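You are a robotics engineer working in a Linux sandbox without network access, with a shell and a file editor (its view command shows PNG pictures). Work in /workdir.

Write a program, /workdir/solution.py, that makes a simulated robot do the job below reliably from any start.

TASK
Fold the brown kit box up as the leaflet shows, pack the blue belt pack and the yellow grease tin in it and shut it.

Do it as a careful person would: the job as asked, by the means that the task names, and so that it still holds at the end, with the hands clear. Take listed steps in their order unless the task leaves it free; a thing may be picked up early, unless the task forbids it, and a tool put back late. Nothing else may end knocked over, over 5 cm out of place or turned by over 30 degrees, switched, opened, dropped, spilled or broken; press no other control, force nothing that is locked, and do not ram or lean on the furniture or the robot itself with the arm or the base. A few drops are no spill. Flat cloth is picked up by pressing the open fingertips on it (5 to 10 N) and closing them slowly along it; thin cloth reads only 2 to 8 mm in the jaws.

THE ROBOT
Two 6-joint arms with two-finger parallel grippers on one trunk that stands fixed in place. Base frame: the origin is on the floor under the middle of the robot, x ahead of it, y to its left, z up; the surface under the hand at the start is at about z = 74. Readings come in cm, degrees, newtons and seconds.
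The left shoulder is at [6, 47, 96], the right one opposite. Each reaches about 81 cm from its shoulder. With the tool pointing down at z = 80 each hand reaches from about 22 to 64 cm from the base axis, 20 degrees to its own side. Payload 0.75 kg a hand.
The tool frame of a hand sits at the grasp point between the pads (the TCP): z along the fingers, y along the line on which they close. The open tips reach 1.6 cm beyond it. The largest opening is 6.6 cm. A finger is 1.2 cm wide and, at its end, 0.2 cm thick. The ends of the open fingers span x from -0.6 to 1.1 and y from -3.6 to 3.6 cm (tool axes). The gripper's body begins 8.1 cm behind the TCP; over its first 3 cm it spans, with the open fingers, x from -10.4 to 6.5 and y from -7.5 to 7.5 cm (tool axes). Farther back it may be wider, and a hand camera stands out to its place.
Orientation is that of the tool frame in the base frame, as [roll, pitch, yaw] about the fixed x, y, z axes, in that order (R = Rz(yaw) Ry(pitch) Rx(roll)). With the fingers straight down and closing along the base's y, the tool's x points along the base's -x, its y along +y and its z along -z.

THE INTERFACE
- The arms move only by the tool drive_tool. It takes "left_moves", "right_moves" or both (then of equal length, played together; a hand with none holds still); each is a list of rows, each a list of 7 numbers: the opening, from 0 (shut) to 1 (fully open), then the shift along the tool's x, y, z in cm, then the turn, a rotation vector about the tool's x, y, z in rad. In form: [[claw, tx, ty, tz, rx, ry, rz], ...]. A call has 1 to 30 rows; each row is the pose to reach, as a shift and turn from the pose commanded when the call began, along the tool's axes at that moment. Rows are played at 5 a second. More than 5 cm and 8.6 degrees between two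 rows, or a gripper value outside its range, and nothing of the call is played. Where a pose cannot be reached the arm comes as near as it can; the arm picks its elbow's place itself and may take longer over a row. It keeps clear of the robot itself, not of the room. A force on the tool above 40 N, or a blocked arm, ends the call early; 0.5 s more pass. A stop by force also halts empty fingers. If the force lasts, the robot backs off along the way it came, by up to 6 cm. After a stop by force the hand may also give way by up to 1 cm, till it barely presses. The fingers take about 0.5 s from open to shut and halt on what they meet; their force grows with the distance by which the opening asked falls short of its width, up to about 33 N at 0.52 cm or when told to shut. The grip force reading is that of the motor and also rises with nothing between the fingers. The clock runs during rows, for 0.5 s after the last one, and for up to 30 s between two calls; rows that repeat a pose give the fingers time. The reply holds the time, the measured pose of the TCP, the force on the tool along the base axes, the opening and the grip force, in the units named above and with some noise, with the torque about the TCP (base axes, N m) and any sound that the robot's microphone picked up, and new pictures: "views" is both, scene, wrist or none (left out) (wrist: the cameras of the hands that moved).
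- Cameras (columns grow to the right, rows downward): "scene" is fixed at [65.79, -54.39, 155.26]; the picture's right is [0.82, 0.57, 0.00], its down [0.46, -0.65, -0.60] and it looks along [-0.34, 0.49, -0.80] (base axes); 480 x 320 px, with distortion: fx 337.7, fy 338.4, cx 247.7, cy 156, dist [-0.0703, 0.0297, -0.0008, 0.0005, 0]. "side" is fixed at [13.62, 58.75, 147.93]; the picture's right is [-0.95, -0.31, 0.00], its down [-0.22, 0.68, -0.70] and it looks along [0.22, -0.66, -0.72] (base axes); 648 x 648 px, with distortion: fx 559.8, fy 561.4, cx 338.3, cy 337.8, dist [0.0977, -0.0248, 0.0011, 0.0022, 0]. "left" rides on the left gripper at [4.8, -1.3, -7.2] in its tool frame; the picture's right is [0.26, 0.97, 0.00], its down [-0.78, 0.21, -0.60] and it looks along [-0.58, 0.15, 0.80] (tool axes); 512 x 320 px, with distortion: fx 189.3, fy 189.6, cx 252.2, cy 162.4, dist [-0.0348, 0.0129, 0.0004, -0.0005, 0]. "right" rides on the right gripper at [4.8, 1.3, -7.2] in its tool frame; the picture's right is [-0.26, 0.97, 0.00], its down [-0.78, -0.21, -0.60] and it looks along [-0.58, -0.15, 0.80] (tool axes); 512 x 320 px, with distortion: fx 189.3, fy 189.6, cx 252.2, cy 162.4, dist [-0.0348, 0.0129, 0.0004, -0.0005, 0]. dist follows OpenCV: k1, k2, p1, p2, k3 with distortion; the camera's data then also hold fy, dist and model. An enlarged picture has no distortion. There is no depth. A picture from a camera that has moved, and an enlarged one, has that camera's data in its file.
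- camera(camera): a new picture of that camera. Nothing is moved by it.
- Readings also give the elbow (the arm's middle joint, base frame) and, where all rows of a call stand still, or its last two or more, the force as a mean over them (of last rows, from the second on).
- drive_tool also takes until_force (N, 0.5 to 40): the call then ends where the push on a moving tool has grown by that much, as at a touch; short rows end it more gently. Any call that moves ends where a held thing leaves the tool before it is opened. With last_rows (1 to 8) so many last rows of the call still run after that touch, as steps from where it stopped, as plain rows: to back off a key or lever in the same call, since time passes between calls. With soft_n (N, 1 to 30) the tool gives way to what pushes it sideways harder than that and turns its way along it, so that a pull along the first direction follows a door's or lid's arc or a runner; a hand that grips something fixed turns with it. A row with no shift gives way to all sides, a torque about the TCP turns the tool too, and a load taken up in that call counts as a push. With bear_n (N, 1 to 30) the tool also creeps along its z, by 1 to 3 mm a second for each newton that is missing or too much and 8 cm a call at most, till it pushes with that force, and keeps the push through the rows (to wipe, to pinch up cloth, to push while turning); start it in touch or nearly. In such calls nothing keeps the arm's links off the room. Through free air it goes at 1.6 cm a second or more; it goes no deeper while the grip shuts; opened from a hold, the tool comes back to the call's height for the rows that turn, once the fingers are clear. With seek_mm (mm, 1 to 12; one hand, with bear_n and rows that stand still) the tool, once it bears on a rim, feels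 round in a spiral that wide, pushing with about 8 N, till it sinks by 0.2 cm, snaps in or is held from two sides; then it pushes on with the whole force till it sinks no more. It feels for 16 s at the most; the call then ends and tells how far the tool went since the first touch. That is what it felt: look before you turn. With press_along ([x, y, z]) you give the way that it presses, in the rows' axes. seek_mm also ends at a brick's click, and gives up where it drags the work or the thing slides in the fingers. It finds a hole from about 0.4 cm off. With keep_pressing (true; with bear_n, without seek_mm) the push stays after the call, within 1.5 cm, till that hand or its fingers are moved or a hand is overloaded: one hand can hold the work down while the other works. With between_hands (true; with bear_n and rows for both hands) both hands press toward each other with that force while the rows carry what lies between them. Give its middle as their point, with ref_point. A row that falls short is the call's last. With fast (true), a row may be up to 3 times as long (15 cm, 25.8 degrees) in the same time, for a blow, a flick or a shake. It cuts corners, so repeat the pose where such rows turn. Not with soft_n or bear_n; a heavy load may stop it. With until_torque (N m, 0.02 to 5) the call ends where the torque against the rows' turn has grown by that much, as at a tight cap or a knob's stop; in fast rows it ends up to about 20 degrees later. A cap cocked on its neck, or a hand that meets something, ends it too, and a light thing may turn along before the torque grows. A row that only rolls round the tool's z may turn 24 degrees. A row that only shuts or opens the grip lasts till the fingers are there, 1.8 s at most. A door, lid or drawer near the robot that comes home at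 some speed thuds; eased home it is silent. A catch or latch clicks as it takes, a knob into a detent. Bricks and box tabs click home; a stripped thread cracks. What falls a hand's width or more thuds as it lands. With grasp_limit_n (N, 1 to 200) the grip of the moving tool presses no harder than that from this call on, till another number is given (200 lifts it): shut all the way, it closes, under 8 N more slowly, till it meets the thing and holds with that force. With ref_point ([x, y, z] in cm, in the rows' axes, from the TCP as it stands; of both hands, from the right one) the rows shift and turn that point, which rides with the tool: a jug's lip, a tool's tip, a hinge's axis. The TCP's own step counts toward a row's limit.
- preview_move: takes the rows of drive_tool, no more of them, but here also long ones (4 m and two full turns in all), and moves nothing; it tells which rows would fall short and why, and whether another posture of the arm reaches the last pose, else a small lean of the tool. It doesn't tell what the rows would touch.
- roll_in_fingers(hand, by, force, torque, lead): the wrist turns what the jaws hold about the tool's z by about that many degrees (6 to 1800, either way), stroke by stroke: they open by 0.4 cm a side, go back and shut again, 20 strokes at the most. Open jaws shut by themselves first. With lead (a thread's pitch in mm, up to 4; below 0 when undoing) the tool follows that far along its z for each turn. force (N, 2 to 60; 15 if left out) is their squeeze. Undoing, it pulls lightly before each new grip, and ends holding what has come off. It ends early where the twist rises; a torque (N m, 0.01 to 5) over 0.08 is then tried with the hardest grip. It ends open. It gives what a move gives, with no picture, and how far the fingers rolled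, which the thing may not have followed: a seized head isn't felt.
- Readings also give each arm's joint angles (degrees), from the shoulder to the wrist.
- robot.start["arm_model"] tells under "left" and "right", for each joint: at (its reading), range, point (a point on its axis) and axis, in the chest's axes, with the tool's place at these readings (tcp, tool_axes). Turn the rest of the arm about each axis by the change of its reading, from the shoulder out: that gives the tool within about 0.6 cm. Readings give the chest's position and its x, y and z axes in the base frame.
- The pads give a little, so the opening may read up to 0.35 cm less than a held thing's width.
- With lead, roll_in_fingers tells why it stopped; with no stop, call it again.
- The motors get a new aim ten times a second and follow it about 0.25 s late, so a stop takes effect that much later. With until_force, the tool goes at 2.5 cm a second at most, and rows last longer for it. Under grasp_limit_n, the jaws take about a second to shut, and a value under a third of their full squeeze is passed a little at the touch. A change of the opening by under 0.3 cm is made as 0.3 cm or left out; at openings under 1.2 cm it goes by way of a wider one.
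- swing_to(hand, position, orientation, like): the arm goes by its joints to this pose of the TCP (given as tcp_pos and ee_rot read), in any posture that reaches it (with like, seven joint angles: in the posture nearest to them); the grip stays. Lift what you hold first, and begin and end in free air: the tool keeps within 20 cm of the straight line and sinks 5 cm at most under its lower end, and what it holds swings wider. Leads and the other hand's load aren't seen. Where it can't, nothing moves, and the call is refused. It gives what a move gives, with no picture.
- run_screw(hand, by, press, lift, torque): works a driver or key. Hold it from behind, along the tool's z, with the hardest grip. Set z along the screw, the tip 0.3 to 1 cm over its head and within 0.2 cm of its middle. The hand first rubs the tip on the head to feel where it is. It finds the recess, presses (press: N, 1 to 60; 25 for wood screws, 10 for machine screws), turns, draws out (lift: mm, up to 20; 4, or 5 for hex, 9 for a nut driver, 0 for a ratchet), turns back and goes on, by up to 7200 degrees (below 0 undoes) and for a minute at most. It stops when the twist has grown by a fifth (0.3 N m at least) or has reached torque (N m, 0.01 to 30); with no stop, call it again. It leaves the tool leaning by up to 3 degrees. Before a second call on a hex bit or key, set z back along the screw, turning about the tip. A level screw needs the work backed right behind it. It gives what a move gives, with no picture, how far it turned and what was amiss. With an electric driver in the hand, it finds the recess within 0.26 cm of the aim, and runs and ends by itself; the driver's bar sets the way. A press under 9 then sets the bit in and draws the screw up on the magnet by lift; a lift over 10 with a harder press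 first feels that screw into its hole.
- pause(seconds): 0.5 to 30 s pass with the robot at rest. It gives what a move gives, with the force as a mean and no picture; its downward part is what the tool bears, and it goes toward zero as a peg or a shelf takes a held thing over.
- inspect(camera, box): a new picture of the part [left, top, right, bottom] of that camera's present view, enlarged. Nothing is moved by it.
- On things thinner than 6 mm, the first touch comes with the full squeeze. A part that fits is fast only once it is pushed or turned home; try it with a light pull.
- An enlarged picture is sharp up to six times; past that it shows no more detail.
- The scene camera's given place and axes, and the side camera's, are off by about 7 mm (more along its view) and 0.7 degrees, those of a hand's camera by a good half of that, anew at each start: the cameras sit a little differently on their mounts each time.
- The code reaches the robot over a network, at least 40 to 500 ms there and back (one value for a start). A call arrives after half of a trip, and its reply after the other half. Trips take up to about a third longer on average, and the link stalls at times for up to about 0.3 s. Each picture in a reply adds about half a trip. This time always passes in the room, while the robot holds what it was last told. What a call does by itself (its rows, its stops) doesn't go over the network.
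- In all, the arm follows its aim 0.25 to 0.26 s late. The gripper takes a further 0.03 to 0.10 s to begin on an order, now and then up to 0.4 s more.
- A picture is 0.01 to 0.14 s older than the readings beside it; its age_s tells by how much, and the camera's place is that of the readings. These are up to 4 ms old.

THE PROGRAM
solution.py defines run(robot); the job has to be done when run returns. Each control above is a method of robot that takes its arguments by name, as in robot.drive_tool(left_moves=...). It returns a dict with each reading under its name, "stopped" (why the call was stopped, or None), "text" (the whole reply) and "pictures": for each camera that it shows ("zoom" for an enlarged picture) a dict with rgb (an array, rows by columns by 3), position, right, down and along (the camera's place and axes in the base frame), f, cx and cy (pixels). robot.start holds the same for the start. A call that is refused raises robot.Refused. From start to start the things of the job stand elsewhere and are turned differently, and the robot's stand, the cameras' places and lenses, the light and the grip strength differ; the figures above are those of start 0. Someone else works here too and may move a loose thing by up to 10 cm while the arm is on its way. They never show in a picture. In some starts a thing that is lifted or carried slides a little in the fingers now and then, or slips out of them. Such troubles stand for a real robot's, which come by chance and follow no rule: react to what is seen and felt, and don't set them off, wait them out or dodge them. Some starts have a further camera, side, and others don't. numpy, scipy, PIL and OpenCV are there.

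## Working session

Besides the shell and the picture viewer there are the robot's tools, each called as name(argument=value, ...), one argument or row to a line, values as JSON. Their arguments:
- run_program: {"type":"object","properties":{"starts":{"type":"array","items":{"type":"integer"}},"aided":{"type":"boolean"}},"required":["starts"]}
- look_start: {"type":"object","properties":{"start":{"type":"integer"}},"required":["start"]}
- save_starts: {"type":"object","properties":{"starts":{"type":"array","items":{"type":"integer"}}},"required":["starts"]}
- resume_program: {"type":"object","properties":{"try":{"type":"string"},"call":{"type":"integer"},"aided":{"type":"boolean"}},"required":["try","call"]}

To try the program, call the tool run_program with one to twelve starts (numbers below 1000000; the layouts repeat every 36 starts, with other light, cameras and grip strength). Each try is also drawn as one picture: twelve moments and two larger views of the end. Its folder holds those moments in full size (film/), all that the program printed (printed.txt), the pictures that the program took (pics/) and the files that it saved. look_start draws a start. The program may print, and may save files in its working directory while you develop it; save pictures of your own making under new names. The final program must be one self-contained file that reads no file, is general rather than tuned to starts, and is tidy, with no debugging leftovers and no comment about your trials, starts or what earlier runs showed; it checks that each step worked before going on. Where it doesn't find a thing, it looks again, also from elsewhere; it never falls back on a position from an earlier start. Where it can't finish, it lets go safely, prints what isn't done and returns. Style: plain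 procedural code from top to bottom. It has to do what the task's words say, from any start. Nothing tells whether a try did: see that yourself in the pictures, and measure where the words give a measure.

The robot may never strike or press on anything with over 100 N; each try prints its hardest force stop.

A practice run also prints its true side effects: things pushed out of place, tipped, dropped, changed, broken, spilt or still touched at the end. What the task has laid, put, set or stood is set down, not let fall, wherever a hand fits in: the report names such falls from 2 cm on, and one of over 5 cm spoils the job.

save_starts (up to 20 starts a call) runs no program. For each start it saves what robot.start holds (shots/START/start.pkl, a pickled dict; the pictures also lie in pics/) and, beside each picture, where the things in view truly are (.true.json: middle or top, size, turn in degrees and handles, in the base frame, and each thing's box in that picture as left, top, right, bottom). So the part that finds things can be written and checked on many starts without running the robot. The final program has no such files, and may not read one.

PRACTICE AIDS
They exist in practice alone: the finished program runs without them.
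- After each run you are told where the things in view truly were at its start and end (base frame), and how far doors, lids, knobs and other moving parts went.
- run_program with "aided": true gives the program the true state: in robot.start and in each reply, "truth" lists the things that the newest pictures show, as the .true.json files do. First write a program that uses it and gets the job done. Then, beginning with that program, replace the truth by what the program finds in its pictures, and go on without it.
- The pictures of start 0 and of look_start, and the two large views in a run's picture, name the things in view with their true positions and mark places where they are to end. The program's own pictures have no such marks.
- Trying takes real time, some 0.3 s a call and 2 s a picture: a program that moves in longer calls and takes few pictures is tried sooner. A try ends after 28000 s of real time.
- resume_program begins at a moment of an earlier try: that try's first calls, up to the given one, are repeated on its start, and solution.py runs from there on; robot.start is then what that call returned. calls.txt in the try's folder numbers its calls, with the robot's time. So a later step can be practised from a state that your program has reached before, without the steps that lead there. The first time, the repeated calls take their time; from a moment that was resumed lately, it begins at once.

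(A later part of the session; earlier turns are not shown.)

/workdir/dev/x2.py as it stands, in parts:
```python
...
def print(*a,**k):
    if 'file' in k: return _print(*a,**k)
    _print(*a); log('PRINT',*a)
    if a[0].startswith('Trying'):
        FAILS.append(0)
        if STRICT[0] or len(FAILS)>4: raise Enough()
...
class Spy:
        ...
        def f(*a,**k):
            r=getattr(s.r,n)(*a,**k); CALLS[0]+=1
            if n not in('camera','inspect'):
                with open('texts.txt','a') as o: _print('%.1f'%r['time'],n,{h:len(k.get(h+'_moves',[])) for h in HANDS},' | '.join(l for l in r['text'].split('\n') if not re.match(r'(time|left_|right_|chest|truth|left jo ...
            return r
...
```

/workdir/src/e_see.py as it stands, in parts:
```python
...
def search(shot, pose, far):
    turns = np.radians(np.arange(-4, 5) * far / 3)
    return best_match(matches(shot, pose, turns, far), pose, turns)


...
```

```bash
cd /workdir; cat > tx.sh <<'E'
#!/bin/bash
# tx.sh run t0 t1 [keys]: per-call angles and forces
python3 - "$@" <<'P'
import sys,re
run,a,b=sys.argv[1],float(sys.argv[2]),float(sys.argv[3]); keys=(sys.argv[4] if len(sys.argv)>4 else 'BW LID FL LW RW').split()
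for l in open(f'/workdir/runs/{run}/texts.txt'):
    t=float(l.split()[0])
    if a<=t<=b and 'swing_to' not in l:
        n=re.search(r"'left': (\d+), 'right': (\d+)",l).groups(); F=re.findall(r'\], \[([^\]]*)\]\)',l)
        st=re.findall(r'stopped in row \d+ \(\w+ hand\)|heard: \w+ \w+|out of reach',l)
        print('%.0f'%t,'/'.join(n),*[w for w in l.split() if w.split('=')[0] in keys and '=' in w],'|',*['(%s)'%','.join('%.0f'%float(x) for x in f.split(',')) for f in F],*st)
P
E
chmod +x tx.sh; grep "PLAN lid" runs/068*/log.txt | cut -c10-120; ./tx.sh 068_start32 1003 1020; ./tx.sh 068_start32 1052 1070; echo; ./tx.sh 068_start25 1418 1460; ls runs/068*/snap*scene*
```

```text
start25/log.txt: 1380 PLAN lid l 1.1 (0,29.2) (-0,-0.3) 1 hold (0,-7.4) (0,0.6)
start25/log.txt: 1463 PLAN lid l 1.6 (0,29.2) (-0,-0.3) 1 hold (0,-7.4) (0,0.6)
start25/log.txt: 1492 PLAN lid l 2.1 (0,29.2) (-0.2,-0.3) 1 hold (0,-7.4) (0.2,0.5)
start25/log.txt: 1506 PLAN lid l 2.5 (0,29.2) (-0,-0.3) 1 hold (0,-7.4) (0,0.6)
start3/log.txt: 1202 PLAN lid l 1.1 (0,29.2) (-0,-0.3) 1 hold (0,-7.4) (0,0.6)
start3/log.txt: 1212 PLAN lid l 1.7 (0,29.2) (-0,-0.3) 1 hold (0,-7.4) (0,0.6)
start3/log.txt: 1261 PLAN lid l 2.0 (0,29.2) (0.2,-0.3) 1 hold (0,-7.4) (0,0.6)
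start3/log.txt: 1310 PLAN lid l 2.5 (0,29.2) (-0,-0.3) 1 hold (0,-7.4) (0,0.6)
start3/log.txt: 1366 PLAN lid l 2.7 (0,29.2) (-0.2,-0.3) 1 hold (0,-7.4) (0,0.6)
start32/log.txt:  962 PLAN lid l 1.5 (0,29.2) (-0,-0.3) 1 hold (0,-7.4) (-0.4,0.5)
start32/log.txt: 1025 PLAN lid l 1.8 (0,29.2) (-0,-0.3) 1 hold (0,-7.4) (-0.2,0.5)
start32/log.txt: 1039 PLAN lid l 2.4 (0,29.2) (-0,-0.3) 1 hold (0,-7.4) (-0.2,0.5)
start32/log.txt: 1084 PLAN lid l 3.0 (0,29.2) (-0.2,-0.3) 1 hold (0,-7.4) (-0.2,0.5)
start9/log.txt: 1212 PLAN lid l 1.9 (0,29.2) (-0.2,-0.3) 1 hold (0,-7.4) (-0.2,0.5)
1006 8/0 BW=21 LW=94 RW=100 FL=72 | (-5,-0,3) (-0,-2,19)
1012 30/0 BW=66 LID=8 LW=94 RW=100 FL=72 | (1,1,-4) (-1,-2,18)
1017 20/0 BW=90 LID=35 LW=94 RW=100 FL=65 | (1,-1,1) (-0,-2,2) stopped in row 20 (left hand)
1055 9/0 BW=44 LID=15 LW=94 RW=100 FL=66 | (-2,7,-2) (-0,-2,14)
1058 14/0 BW=44 LID=15 LW=94 RW=100 FL=66 | (1,-1,2) (1,-2,14)
1065 30/0 BW=81 LID=22 LW=94 RW=100 FL=66 | (-4,5,0) (1,-2,14)
1068 12/0 BW=90 LID=33 LW=94 RW=100 FL=63 | (6,-4,-1) (-1,-2,0) stopped in row 12 (left hand)

1421 9/0 BW=20 LW=93 RW=88 FL=68 | (-4,-0,2) (2,-2,19)
1427 30/0 BW=67 LID=8 LW=93 RW=88 FL=68 | (-4,2,-1) (1,-4,18)
1432 20/0 BW=90 LID=56 LW=93 RW=89 FL=68 | (-6,6,4) (1,-3,19)
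1437 0/21 BW=90 LID=54 LW=93 RW=89 FL=90 | (-4,7,6) (-6,-9,-2)
1438 5/5 BW=90 LID=58 LW=93 RW=89 FL=91 | (-7,10,8) (2,-4,-3)
1439 3/3 BW=90 LID=62 LW=93 RW=89 FL=88 | (-6,10,11) (2,-4,-3)
1440 3/3 BW=90 LID=63 LW=93 RW=89 FL=87 | (-9,11,15) (1,-4,-2)
1442 3/3 BW=90 LID=64 LW=93 RW=89 FL=89 | (-6,11,17) (-0,-5,0)
1443 0/5 BW=86 LID=74 LW=93 RW=89 FL=54 | (-0,3,8) (6,2,-8)
1445 6/0 BW=88 LID=89 LW=92 RW=89 FL=-27 | (-1,4,5) (3,1,-4)
1446 2/0 BW=89 LID=90 LW=92 RW=89 FL=-33 | (-1,0,4) (-1,-0,-4)
1447 2/0 BW=88 LID=92 LW=92 RW=89 FL=-34 | (-6,3,4) (0,-2,-4)
1448 2/0 BW=88 LID=92 LW=92 RW=89 FL=-30 | (-3,2,3) (-1,-1,-5)
1449 2/0 BW=88 LID=92 LW=92 RW=89 FL=-30 | (-2,2,4) (-0,-1,-4)
1450 2/0 BW=88 LID=92 LW=92 RW=89 FL=-30 | (2,-1,1) (0,-2,-3)
1451 2/0 BW=88 LID=92 LW=92 RW=89 FL=-30 | (-0,1,2) (1,-1,-4)
1452 2/0 BW=88 LID=92 LW=92 RW=89 FL=-31 | (1,-1,1) (1,-0,-3)
1453 2/0 BW=88 LID=92 LW=92 RW=89 FL=-31 | (-1,-1,2) (-0,-0,-3)
1456 11/0 BW=86 LID=78 LW=92 RW=89 FL=-7 | (2,-2,-3) (2,1,-3)
1459 0/12 BW=86 LID=78 LW=92 RW=89 FL=-7 | (2,-1,-3) (4,1,1)
runs/068_start25/snap_0544_scene.png
runs/068_start25/snap_0856_scene.png
runs/068_start25/snap_1463_scene.png
runs/068_start25/snap_1485_scene.png
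runs/068_start25/snap_1525_scene.png
runs/068_start3/snap_0585_scene.png
runs/068_start3/snap_1261_scene.png
runs/068_start3/snap_1310_scene.png
runs/068_start3/snap_1360_scene.png
runs/068_start3/snap_1455_scene.png
runs/068_start32/snap_1019_scene.png
runs/068_start32/snap_1070_scene.png
runs/068_start9/snap_1287_scene.png
```

```bash
cd /workdir; cat > sn.sh <<'E'
#!/bin/bash
# sn.sh run:time ... : montage of the snapshots
python3 - "$@" <<'P'
import sys,cv2,glob,numpy as np
cols=[]
for a in sys.argv[1:]:
    r,t=a.split(':'); ims=[cv2.imread(f) for f in sorted(glob.glob('/workdir/runs/%s/snap_%04d*_s*.png'%(r,int(t))))]
    ims=[cv2.resize(i,(420,420)) for i in ims]; ims+=[0*ims[0]]*(2-len(ims)); cols.append(np.vstack(ims[:2]))
cv2.imwrite('/workdir/v/a.png',np.hstack(cols))
P
E
chmod +x sn.sh; ./sn.sh 068_start32:1019 068_start32:1070 068_start9:1287
```

```text
(no output)
```

View /workdir/v/a.png

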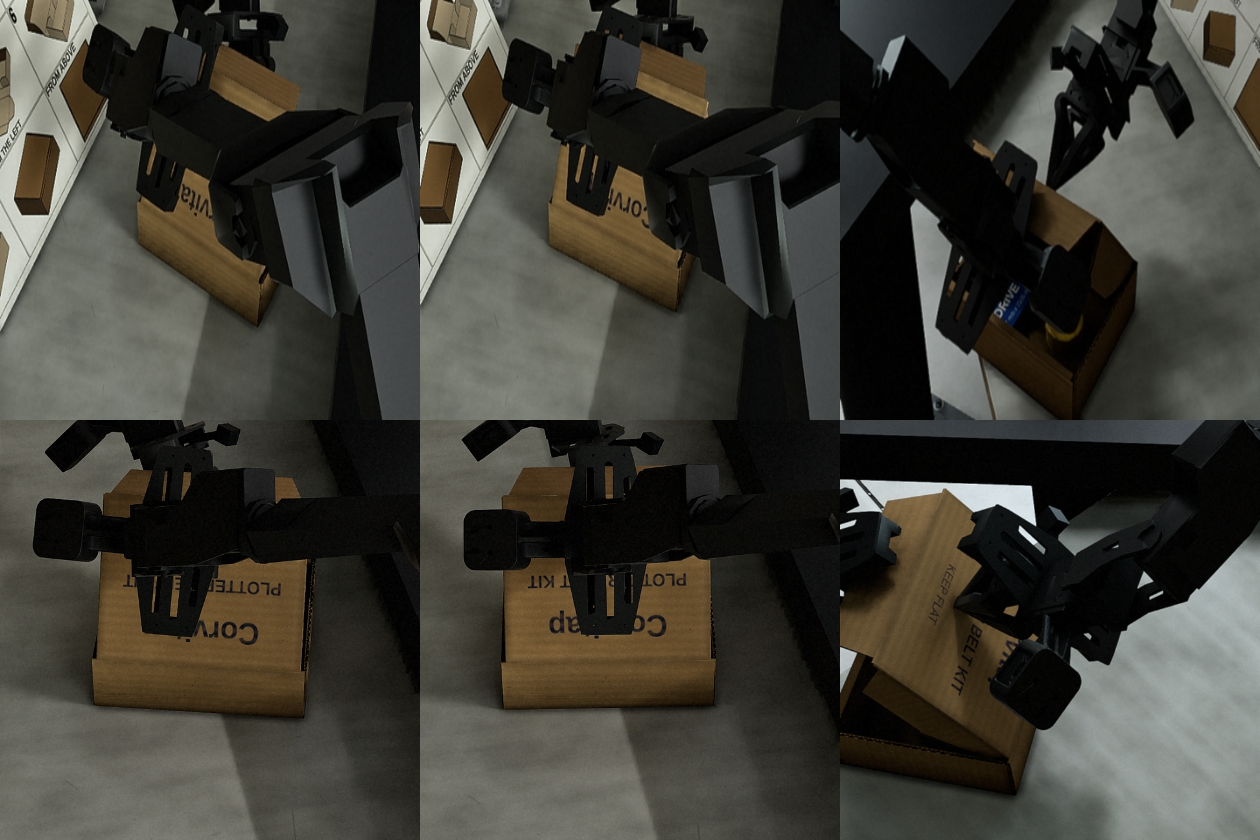

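```bash
cd /workdir; ./tx.sh 068_start3 1232 1256; echo; ./tx.sh 068_start3 1085 1122 "LW RW LB RB"; echo;  ./tx.sh 068_start9 1072 1250 "LW RW" | awk '{k=$3 $4; if(k!=p) print; p=k}'; grep "SLIDE\|drag\|seen" runs/068_start9/log.txt | tail -9;  grep "seen" runs/068_start3/log.txt
```

```text
1233 21/0 LW=97 RW=89 FL=68 | (1,0,2) (-1,-4,17)
1236 9/0 LW=97 RW=89 FL=68 | (-5,5,4) (-4,-4,18)
1237 2/0 LW=97 RW=89 FL=68 | (-5,3,4) (-1,-6,18)
1239 4/0 BW=3 LID=3 LW=97 RW=89 FL=69 | (2,1,-4) (-1,-5,17)
1241 6/0 BW=10 LID=8 LW=97 RW=89 FL=69 | (0,1,-5) (-1,-5,18)
1243 8/0 BW=14 LID=12 LW=97 RW=89 FL=69 | (-1,2,-4) (-1,-4,17)
1246 9/0 BW=14 LW=97 RW=89 FL=69 | (0,0,-4) (-1,-5,16)
1249 11/0 LW=97 RW=89 FL=69 | (-7,4,-1) (-1,-4,17)
1256 30/0 LW=97 RW=89 FL=69 | (-0,-1,-3) (-1,-4,16)

1089 0/11 LB=92 RB=91 LW=97 RW=89 | (2,-1,-2) (-1,-0,2)
1092 10/0 LB=92 RB=91 LW=97 RW=89 | (4,-1,-0) (-1,-1,1)
1095 0/8 LB=92 RB=91 LW=97 RW=89 | (4,-1,1) (4,4,-3)
1098 0/14 LB=92 RB=91 LW=97 RW=89 | (4,-1,0) (-3,-3,2)
1101 0/8 LB=92 RB=91 LW=97 RW=89 | (2,-1,0) (-3,-4,2)
1104 0/8 LB=92 RB=91 LW=97 RW=89 | (3,-1,0) (0,-0,-4)
1110 0/30 LB=92 RB=90 LW=97 RW=89 | (2,-1,0) (-7,-8,2)
1112 0/3 LB=92 RB=90 LW=97 RW=89 | (2,-0,-0) (-7,-8,1)
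1115 0/12 LB=92 RB=90 LW=97 RW=89 | (2,0,-0) (-3,0,18)
1117 0/6 LB=92 RB=90 LW=97 RW=89 | (2,0,0) (1,3,14)
1119 0/5 LB=92 RB=90 LW=97 RW=89 | (2,1,-1) (3,4,-4)
1121 0/6 LB=92 RB=90 LW=97 RW=89 | (1,0,0) (2,1,-4)

1072 23/0 LW=98 RW=97 | (2,-12,2) (0,0,17)
1093 12/0 LW=98 RW=94 | (-6,6,2) (4,2,0)
1105 24/24 LW=76 RW=94 | (9,-2,7) (0,4,8)
1107 6/0 LW=78 RW=94 | (1,0,-4) (-0,5,8)
 1302 SLIDE to (33,-4,-12)
 1302 SLIDE to (33,-4,-12)
 1302 SLIDE to (33,-4,-12)
 1310 SLIDE to (33,-4,-12)
 1310 SLIDE to (33,-4,-12)
 1310 SLIDE to (33,-4,-12)
 1318 SLIDE to (33,-4,-12)
 1318 SLIDE to (33,-4,-12)
 1318 SLIDE to (33,-4,-12)
 1089   seen belt pack [ 39.95 -27.95 117.94] [ -6.96 -31.24 115.56]
 1166   seen belt pack [43.17  3.99 93.63] [-2.42  0.54 91.25]
 1171   seen grease tin [ 59.18 -22.68   2.38] [ 12.47 -26.77  -0.  ]
 1202   seen grease tin [49.28  5.21 70.73] [ 3.74  1.5  68.35]
```

```bash
cd /workdir; grep "PLAN front\|PLAN top" runs/068_start25/log.txt | cut -c1-100; ./tx.sh 068_start25 536 545 "FW WT IW"; echo; ./tx.sh 068_start25 684 702 "FW WT IW LS LF"; echo;  ./tx.sh 068_start25 806 848 "FW WT IW LF RF"; echo; grep -A3 "1072 DONE" runs/068_start9/log.txt | cut -c1-100;  ./sn.sh 068_start25:544 068_start25:856 068_start3:1261
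```

```text
  496 PLAN top r -0.2 (0,-19.7) (-0.2,0.1) -1 hold (0,5.5) (0.1,-0.7)
  528 PLAN front r 2.2 (0,-14.9) (-0.4,0.4) 1 hold (0,5.5) (0.1,-0.7)
  550 PLAN top r 0.4 (0,-19.7) (-0.2,0.1) 1 hold (0,5.5) (0.1,-0.7)
  642 PLAN front r 1.8 (0,-15.3) (-0.2,0.4) 1 hold (0,5.5) (0.1,-0.5)
  714 PLAN top r 2.5 (0,-19.7) (0,0.1) -1 hold (0,5.5) (0,-0.3)
  784 PLAN front r 2.4 (0,-14.9) (-0.2,0.4) 1 hold (0,5.5) (0.1,-0.7)
  960 PLAN front r 2.3 (0,-10.7) (0.2,0.4) -1 hold (0,5.5) (-0.1,-0.7)
537 0/21 FW=32 WT=14 IW=113 | (-4,7,20) (-11,-22,23)
538 0/5 FW=31 WT=14 IW=114 | (-4,7,21) (-10,-18,20)
539 0/2 FW=31 WT=14 IW=114 | (-4,7,21) (-10,-19,22)
540 0/2 FW=31 WT=14 IW=114 | (-4,8,21) (-10,-23,24)
541 0/2 FW=31 WT=14 IW=114 | (-5,6,21) (-8,-22,26)
542 0/2 FW=31 WT=14 IW=114 | (-5,7,21) (-10,-25,28)
543 0/5 FW=30 WT=11 IW=113 | (-2,2,4) (1,1,2) stopped in row 2 (right hand)

684 0/4 LS=92 LF=98 FW=14 WT=8 IW=112 | (1,-5,24) (-0,2,-1)
686 0/4 LS=92 LF=98 FW=16 WT=8 IW=111 | (2,-4,24) (-2,-2,-0)
688 0/4 LS=92 LF=98 FW=15 WT=8 IW=110 | (0,-3,24) (-1,-1,-1)
689 0/4 LS=92 LF=98 FW=17 WT=8 IW=110 | (1,-2,24) (-3,-3,-0)
691 0/4 LS=92 LF=98 FW=16 WT=8 IW=106 | (0,-3,23) (-5,-4,2)
693 0/4 LS=92 LF=98 FW=25 WT=7 IW=87 | (1,-2,24) (-2,-1,0)
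694 0/4 LS=92 LF=98 FW=25 WT=7 IW=87 | (0,-3,24) (-2,-0,1)
696 0/4 LS=92 LF=98 FW=25 WT=7 IW=87 | (0,-1,24) (-1,-1,0)
697 0/4 LS=92 LF=98 FW=25 WT=7 IW=87 | (1,-2,24) (2,2,0)
700 0/9 LS=92 LF=98 FW=25 WT=6 IW=81 | (0,-1,25) (1,1,-3)

807 0/5 LF=91 RF=90 FW=78 WT=14 IW=109 | (-4,3,18) (-5,-4,5)
808 0/4 LF=92 RF=92 FW=82 WT=14 IW=114 | (-2,2,18) (-4,-4,8)
809 0/2 LF=92 RF=91 FW=83 WT=14 IW=116 | (-2,2,19) (0,0,9)
810 0/3 LF=90 RF=90 FW=89 WT=15 IW=133 | (-3,2,20) (-5,-4,4)
812 0/4 LF=90 RF=90 FW=90 WT=15 IW=134 | (-2,4,18) (-2,-1,3)
814 0/5 LF=90 RF=90 FW=91 WT=41 IW=130 | (-2,1,17) (5,7,-7)
816 7/0 LF=90 RF=90 FW=90 WT=58 IW=122 | (6,-4,-5) (3,3,-4)
821 24/0 LF=90 RF=90 FW=90 WT=59 IW=120 | (-1,-1,2) (1,2,-3)
823 4/0 LF=90 RF=90 FW=90 WT=59 IW=120 | (0,0,1) (1,2,-1)
825 9/0 LF=90 RF=90 FW=90 WT=60 IW=120 | (0,-2,27) (0,-0,-5)
826 0/4 LF=90 RF=90 FW=90 WT=57 IW=119 | (1,-1,27) (6,7,1)
828 0/4 LF=90 RF=90 FW=90 WT=59 IW=121 | (-0,1,30) (-0,-1,0)
830 0/4 LF=90 RF=90 FW=90 WT=55 IW=122 | (0,1,28) (1,2,-2)
831 0/4 LF=90 RF=90 FW=90 WT=58 IW=121 | (0,-1,27) (4,5,-0)
834 0/4 LF=90 RF=90 FW=90 WT=56 IW=121 | (-0,-1,27) (-0,0,0)
835 0/4 LF=90 RF=90 FW=90 WT=58 IW=121 | (0,-0,28) (-2,-2,0)
837 0/4 LF=90 RF=90 FW=90 WT=56 IW=121 | (-2,1,27) (1,-1,-2)
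838 0/4 LF=90 RF=90 FW=90 WT=58 IW=121 | (0,-0,27) (-6,-4,-0)
841 0/4 LF=90 RF=90 FW=90 WT=55 IW=122 | (-1,-0,28) (-5,-5,-1)
843 0/4 LF=90 RF=90 FW=90 WT=58 IW=121 | (1,-0,26) (2,3,2)
845 0/4 LF=90 RF=90 FW=90 WT=56 IW=121 | (0,-0,28) (-0,-0,-0)
847 0/9 LF=89 RF=89 FW=83 WT=38 IW=94 | (0,-0,28) (4,4,-3)

 1072 DONE w- LW=98/98 (37,-4,-35) e(-0.5,0.2,1.0)
 1072 SLIDE to (36,-4,0)
 1113   drag (36,-4,-11) e(-0.9,0.2,1.8)
 1144   drag (36,-4,-4) e(-0.5,0.2,1.1)
```

View /workdir/v/a.png

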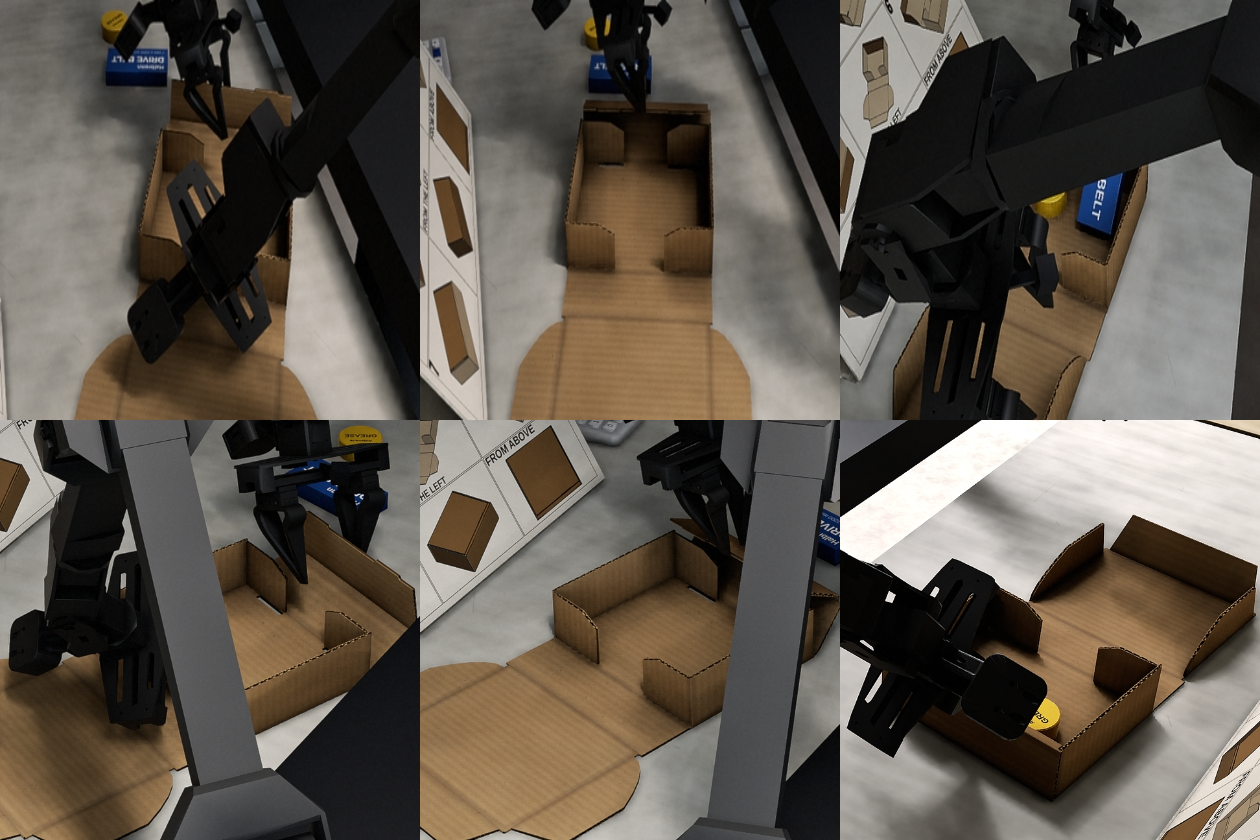

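```bash
cd /workdir; wc -l src/*; cat src/a_base.py src/b_box.py src/c_move.py
```

```text
  138 src/a_base.py
   93 src/b_box.py
  127 src/c_move.py
  174 src/d_room.py
  335 src/e_see.py
  245 src/f_look.py
  165 src/g_plan.py
  105 src/h_shift.py
  286 src/i_fold.py
  114 src/j_pack.py
   96 src/k_lid.py
  115 src/l_run.py
 1993 total
"""Fold the kit box, pack the belt pack and the grease tin in it, and shut it.

Lengths are in cm. The box frame has its origin under the middle of the box's
floor, x toward the right side wall, y toward the lid and z up.
"""
import re
from itertools import product
from types import SimpleNamespace

import cv2
import numpy as np
from scipy.ndimage import map_coordinates, maximum_filter
from scipy.optimize import least_squares
from scipy.spatial import cKDTree
from scipy.spatial.distance import cdist
from scipy.spatial.transform import Rotation

TABLE = 74.0
HANDS = ("left", "right")
SIGN = {"left": -1, "right": 1}
OTHER = {"left": "right", "right": "left"}
BACK, UP = np.eye(3)[1:]

now = SimpleNamespace()  # all that is known of the robot and the work


class Trouble(Exception):
    """A step that could not be done."""


# ---------------------------------------------------------------- small geometry

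def vec(*values):
    return np.array(values, float)


def length(v):
    return np.linalg.norm(v, axis=-1)


def unit(v):
    return v / length(v)[..., None]


def turn(rotvec):
    return cv2.Rodrigues(np.asarray(rotvec, float))[0]


def rotvec_of(R):
    return Rotation.from_matrix(R).as_rotvec()


def rot_y(a):
    c, s, o = np.cos(a), np.sin(a), np.zeros(np.shape(a))
    return np.stack([c, o, s, o, o + 1, o, -s, o, c], -1).reshape(*o.shape, 3, 3)


def rot_z(a):
    c, s, o = np.cos(a), np.sin(a), np.zeros(np.shape(a))
    return np.stack([c, -s, o, s, c, o, o, o, o + 1], -1).reshape(*o.shape, 3, 3)


def frame(z, y):
    """Axes with this z, and y as near to the given one as can be."""
    x = unit(np.cross(y, z))
    return np.stack([x, np.cross(unit(z), x), unit(z)], -1)


def grid(*ranges):
    """Every combination of some values, one to a row."""
    return np.stack(np.meshgrid(*ranges, indexing="ij"), -1).reshape(-1, len(ranges)).astype(float)


DOWN = frame(-UP, vec(0, 1, 0))  # the tool's axes with the fingers straight down


# ---------------------------------------------------------------- the arms' geometry

UPPER, BEND, FORE, HAND = 30.585, np.arctan2(5.955, 30), 30.0, 19.97
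Q_LOW = np.radians([-175, -104, 2, -175, -105, -175])
Q_HIGH = np.radians([175, 70, 178, 175, 126, 175])
OPENING = 6.6
TIP = vec(0.25, 0, 1.6)  # the end of the shut fingers, in tool axes


def shoulder(hand):
    return vec(6, -47 * SIGN[hand], 96)


def links(hand, q):
    """The TCP, the tool's axes, and a point and an axis for each joint."""
    s, q = SIGN[hand], np.moveaxis(q, -1, 0)
    waist = rot_z(s * q[0])
    base = shoulder(hand) + 0 * waist[..., 2]
    elbow = base + (waist @ rot_y(q[1] + BEND))[..., 2] * UPPER
    fore = waist @ rot_y(q[1] + q[2])
    wrist = elbow + fore[..., 2] * FORE
    rolled = fore @ rot_z(s * q[3])
    R = rolled @ rot_y(q[4]) @ rot_z(s * q[5])
    points = [base, base, elbow, wrist, wrist, wrist]
    axes = [s * waist[..., 2], waist[..., 1], waist[..., 1], s * fore[..., 2], rolled[..., 1], s * R[..., 2]]
    return wrist + R[..., 2] * HAND, R, np.stack(points, -2), np.stack(axes, -2)


def forward(hand, q):
    return links(hand, q)[:2]


def inverse(hand, p, R):
    """The joint angles for a pose, with the wrist bent down; they are NaN where it is out of reach."""
    s = SIGN[hand]
    w = p - R[..., 2] * HAND - shoulder(hand)
    d = length(w)
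    d = np.where((d > 8) & (d < UPPER + FORE - 0.01), d, np.nan)
    waist = np.arctan2(w[..., 1], w[..., 0])
    lift = np.arccos(w[..., 2] / d) - np.arccos((UPPER ** 2 + d * d - FORE ** 2) / (2 * UPPER * d)) - BEND
    elbow = np.pi + BEND - np.arccos((UPPER ** 2 + FORE ** 2 - d * d) / (2 * UPPER * FORE))
    M = np.swapaxes(rot_z(waist) @ rot_y(lift + elbow), -1, -2) @ R
    return np.stack([s * waist, lift, elbow, s * np.arctan2(M[..., 1, 2], M[..., 0, 2]),
                     np.arccos(np.clip(M[..., 2, 2], -1, 1)), s * np.arctan2(M[..., 2, 1], -M[..., 2, 0])], -1)


def joint_torques(hand, q, force):
    """What a force (N) at the fingertips asks of each joint (N m)."""
    p, R, points, axes = links(hand, q)
    return np.sum(np.cross(axes, (p + R @ TIP)[..., None, :] - points) * force[..., None, :], -1) / 100


def weight_torques(hand, q):
    """What the arm's own weight puts on each joint (N m)."""
    _, R, points, axes = links(hand, q)
    base, elbow, wrist = (points[..., i, :] for i in (0, 2, 3))
    masses = [(0.8, base + 0.7 * (elbow - base), 2), (0.8, elbow + 0.55 * (wrist - elbow), 3),
              (0.85, wrist + R @ vec(-1, 0, 8.5), 6)]
    return -0.0981 * sum(np.cross(axes, centre[..., None, :] - points)[..., 2] * mass * (np.arange(6) < carried_by)
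                         for mass, centre, carried_by in masses)


# ---------------------------------------------------------------- the box's geometry

CARD = 0.3  # the card's thickness


def make_panels():
    """Each panel of the flat blank: what it hangs on, its crease, the way out from it, its outline."""
    panels = {}

    def add(name, parent, pivot, out, outline):
        outline = np.array(outline, float)
        if np.sum(outline[:, 0] * np.roll(outline[:, 1], -1) - outline[:, 1] * np.roll(outline[:, 0], -1)) < 0:
            outline = outline[::-1]
        panels[name] = SimpleNamespace(parent=parent, pivot=vec(*pivot, CARD / 2), out=vec(*out, 0),
                                       axis=vec(out[1], -out[0], 0), outline=outline)

    def strip(y0, x0, y1, x1):
        return [(x0, y0), (x1, y1), (-x1, y1), (-x0, y0)]

    add("floor", None, (0, 0), (0, 1), strip(-7.66, 9.15, 7.65, 9.15))
    add("front", "floor", (0, -7.66), (0, -1), strip(-7.66, 9.25, -12.96, 9.25))
    add("top", "front", (0, -12.96), (0, -1), strip(-12.96, 8.9, -13.64, 8.9))
    add("inner", "top", (0, -13.64), (0, -1), strip(-13.64, 8.87, -18.85, 8.6))
    add("back", "floor", (0, 7.65), (0, 1), strip(7.65, 9.2, 12.96, 9.2))
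    add("lid", "back", (0, 12.96), (0, 1), strip(12.96, 8.75, 27.25, 8.75))
    add("flap", "lid", (0, 27.25), (0, 1), strip(27.25, 8.25, 31.7, 7.05))
    ear = [(9.55, 7.32), (14.32, 7.32), (14.32, 11.27), (13.3, 13.25), (9.55, 13.25)]
    wing = [(8.7, 13.5), (9.65, 13.73), (10.53, 14.3), (11.43, 15.27), (12.38, 16.73), (13.25, 18.48),
            (13.25, 24.8), (8.7, 26.6)]
    for s in (1, -1):
        add(("side", s), "floor", (9.15 * s, 0), (s, 0),
            [(9.15 * s, -7.32), (14.5 * s, -7.32), (14.5 * s, 7.32), (9.15 * s, 7.32)])
        for end in (1, -1):
            add(("ear", s, end), ("side", s), (11.9 * s, 7.32 * end), (0, end), [(x * s, y * end) for x, y in ear])
        add(("wing", s), "lid", (8.7 * s, 20), (s, 0), [(x * s, y) for x, y in wing])
    return panels


PANELS = make_panels()
SIDES, WINGS = ([(name, s) for s in (1, -1)] for name in ("side", "wing"))
EARS = [("ear", s, end) for s, end in product((1, -1), repeat=2)]


def kind(name):
    return name if isinstance(name, str) else name[0]


def chain(name):
    """A panel and all that it hangs on."""
    return [name] + chain(PANELS[name].parent) if name else []


def rolled(front, bend):
    """The creases of the front wall, with its inner wall bent over by so much in all."""
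    return {"front": front, "top": bend / 2, "inner": bend / 2}


def ears_of(name, angle):
    return {ear: angle for ear in EARS if PANELS[ear].parent == name}


def placements(angles):
    """For each panel the turn and shift that take it from the flat blank to its folded place."""
    placed = {"floor": (np.eye(3), np.zeros(3))}
    for name, panel in PANELS.items():
        if panel.parent:
            R, t = placed[panel.parent]
            fold = turn(panel.axis * np.radians(angles[name]))
            placed[name] = R @ fold, t + R @ (panel.pivot - fold @ panel.pivot)
    return placed


def box_axes(pose=None):
    x, y, yaw = now.box if pose is None else pose
    return rot_z(yaw), vec(x, y, TABLE)


def world(x, y, z):
    """A point of the box frame in the base frame."""
    R, t = box_axes()
    return t + R @ vec(x, y, z)


def way(x, y, z):
    """A direction of the box frame in the base frame."""
    return box_axes()[0] @ vec(x, y, z)


def in_box(p):
    R, t = box_axes()
    return (p - t) @ R


# ---------------------------------------------------------------- moving the arms

STIFFNESS = vec(100, 265, 227, 100, 95, 15)  # N m per rad
SAG = np.radians([0, 0.145, 0.17, 0.6, 1.0, 1.0])  # rad per N m of the arm's weight
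STICK = np.radians([0.22, 0.75, 0.42, 0.15, 0.11, 0.33])  # how far friction holds each joint back


def read_joints(hand):
    """The motors' angles, taken from the TCP's reading since that has more digits."""
    r = now.reading
    rough = np.radians(np.delete(r[hand + "_joint angles"], 2))
    R = Rotation.from_euler("xyz", r[hand + "_ee_rot"], degrees=True).as_matrix()
    fine = inverse(hand, vec(*r[hand + "_tcp_pos"]), R)
    return fine if np.abs(fine - rough).max() < 0.005 else rough


def true_joints(hand):
    return read_joints(hand) + now.arm[hand].offset


def jaws(hand):
    return now.reading[hand + "_gripper_width"]


def tip_at(hand, side=0):
    """Where the end of the fingers is, in the box frame: their middle, or the finger on one side."""
    p, R = forward(hand, true_joints(hand))
    return in_box(p + R @ (TIP + vec(0, side * jaws(hand) / 2, 0)))


def take_over(hand):
    """Start following an arm from where it rests; a swing on the spot makes its commanded pose known."""
    arm = now.arm[hand]
    q = read_joints(hand)
    p, R = forward(hand, q - SAG * weight_torques(hand, q))
    now.reading = now.robot.swing_to(hand=hand, position=p.tolist(),
                                     orientation=Rotation.from_matrix(R).as_euler("xyz", degrees=True).tolist())
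    arm.commanded = p, R
    arm.q = true_joints(hand)
    arm.grip = min(1.0, jaws(hand) / (OPENING - 0.05))
    arm.drift = np.zeros(6)
    arm.push = np.zeros(3)


def step(q, grip, push=(0, 0, 0)):
    """One row of a path: joint angles, the opening (0 to 1) and a force to exert."""
    return SimpleNamespace(q=q, grip=grip, push=vec(*push))


def line(hand, poses, pace=1.0, start=None):
    """Rows along straight lines through poses: (TCP, axes, opening), or with a force as a fourth."""
    last = start or now.arm[hand]
    grip, push = last.grip, last.push
    p, R = forward(hand, last.q)
    path = []
    for p1, R1, grip1, *force in poses:
        push1 = force[0] if force else np.zeros(3)
        swing = rotvec_of(R.T @ R1)
        n = int(max(length(p1 - p) / pace, np.degrees(length(swing)) / min(6, 5 * pace),
                    length(push1 - push) / 4, abs(grip1 - grip) / 0.3) - 1e-3) + 1
        ks = np.arange(1, n + 1) / n
        qs = inverse(hand, p + ks[:, None] * (p1 - p), np.array([R @ turn(k * swing) for k in ks]))
        if np.isnan(qs).any():
            raise Trouble("the %s hand can't reach" % hand)
        path += [step(q, grip + k * (grip1 - grip), push + k * (push1 - push)) for q, k in zip(qs, ks)]
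        p, R, grip, push = p1, R1, grip1, push1
    return path


def glide(hand, q0, q1, grip):
    """Rows along a straight line in the joints."""
    p, R = forward(hand, np.linspace(q0, q1, 9))
    far = length(np.diff(p, axis=0)).max() * 8
    wide = length(rotvec_of(np.swapaxes(R[:-1], 1, 2) @ R[1:])).max() * 8
    n = int(max(far / 3.5, np.degrees(wide) / 7)) + 1
    return [step(q, grip) for q in np.linspace(q0, q1, n + 1)[1:]]


def aims(hand, path):
    """The poses to command so that the soft, sticking joints follow a path, and each joint's way of moving."""
    arm = now.arm[hand]
    q = np.array([row.q for row in path])
    load = joint_torques(hand, q, np.array([row.push for row in path])) / STIFFNESS
    drifts = [arm.drift]
    for change in np.diff(np.vstack([arm.q, q]), axis=0):
        drifts.append(np.clip(drifts[-1] + change / np.radians(0.1), -1, 1))
    drifts = np.array(drifts[1:])
    return list(zip(*forward(hand, q - arm.offset - SAG * weight_torques(hand, q) + STICK * drifts + load), drifts))


def play(paths, rest=1, carrying=False, squeeze=200):
    """Play paths of one or both hands together; `rest` more rows let them settle."""
    count = max(len(path) for path in paths.values()) + rest
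    paths = {hand: path + path[-1:] * (count - len(path)) for hand, path in paths.items()}
    wanted = {hand: aims(hand, path) for hand, path in paths.items()}
    rows = []
    before = {hand: now.arm[hand].commanded for hand in paths}
    for i in range(count):
        shifts = {h: (wanted[h][i][0] - before[h][0], rotvec_of(before[h][1].T @ wanted[h][i][1])) for h in paths}
        n = int(max(max(length(d) / 4.8, np.degrees(length(w)) / 8.3) for d, w in shifts.values())) + 1
        for k in np.arange(1, n + 1) / n:
            rows.append((i, {h: (before[h][0] + k * d, before[h][1] @ turn(k * w)) for h, (d, w) in shifts.items()}))
        before = rows[-1][1]
    for first in range(0, len(rows), 30):
        part = rows[first:first + 30]
        moves = {}
        for hand, path in paths.items():
            p0, R0 = now.arm[hand].commanded
            moves[hand + "_moves"] = [[float(np.clip(path[i].grip, 0, 1)), *(R0.T @ (poses[hand][0] - p0)).tolist(),
                                       *rotvec_of(R0.T @ poses[hand][1]).tolist()] for i, poses in part]
        now.reading = now.robot.drive_tool(**moves, grasp_limit_n=squeeze, views="none")
        now.clicks += sum(said.count("click") for said in re.findall("heard:.*", now.reading["text"]))
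        why = now.reading["stopped"] or "".join(re.findall("out of reach.*", now.reading["text"])[:1])
        if why:
            for hand in HANDS:
                take_over(hand)
            if carrying or "left the tool" not in why:  # card that slides between the fingers counts as held
                raise Trouble("a hand was " + why)
            i = part[min(int(re.search(r"\d+", why).group()), len(part)) - 1][0]
            return play({hand: path[i:] for hand, path in paths.items()}, 0, carrying, squeeze)
        i, poses = part[-1]
        for hand, path in paths.items():
            arm = now.arm[hand]
            arm.commanded, arm.drift = poses[hand], wanted[hand][i][2]
            arm.q, arm.grip, arm.push = path[i].q, path[i].grip, path[i].push
```

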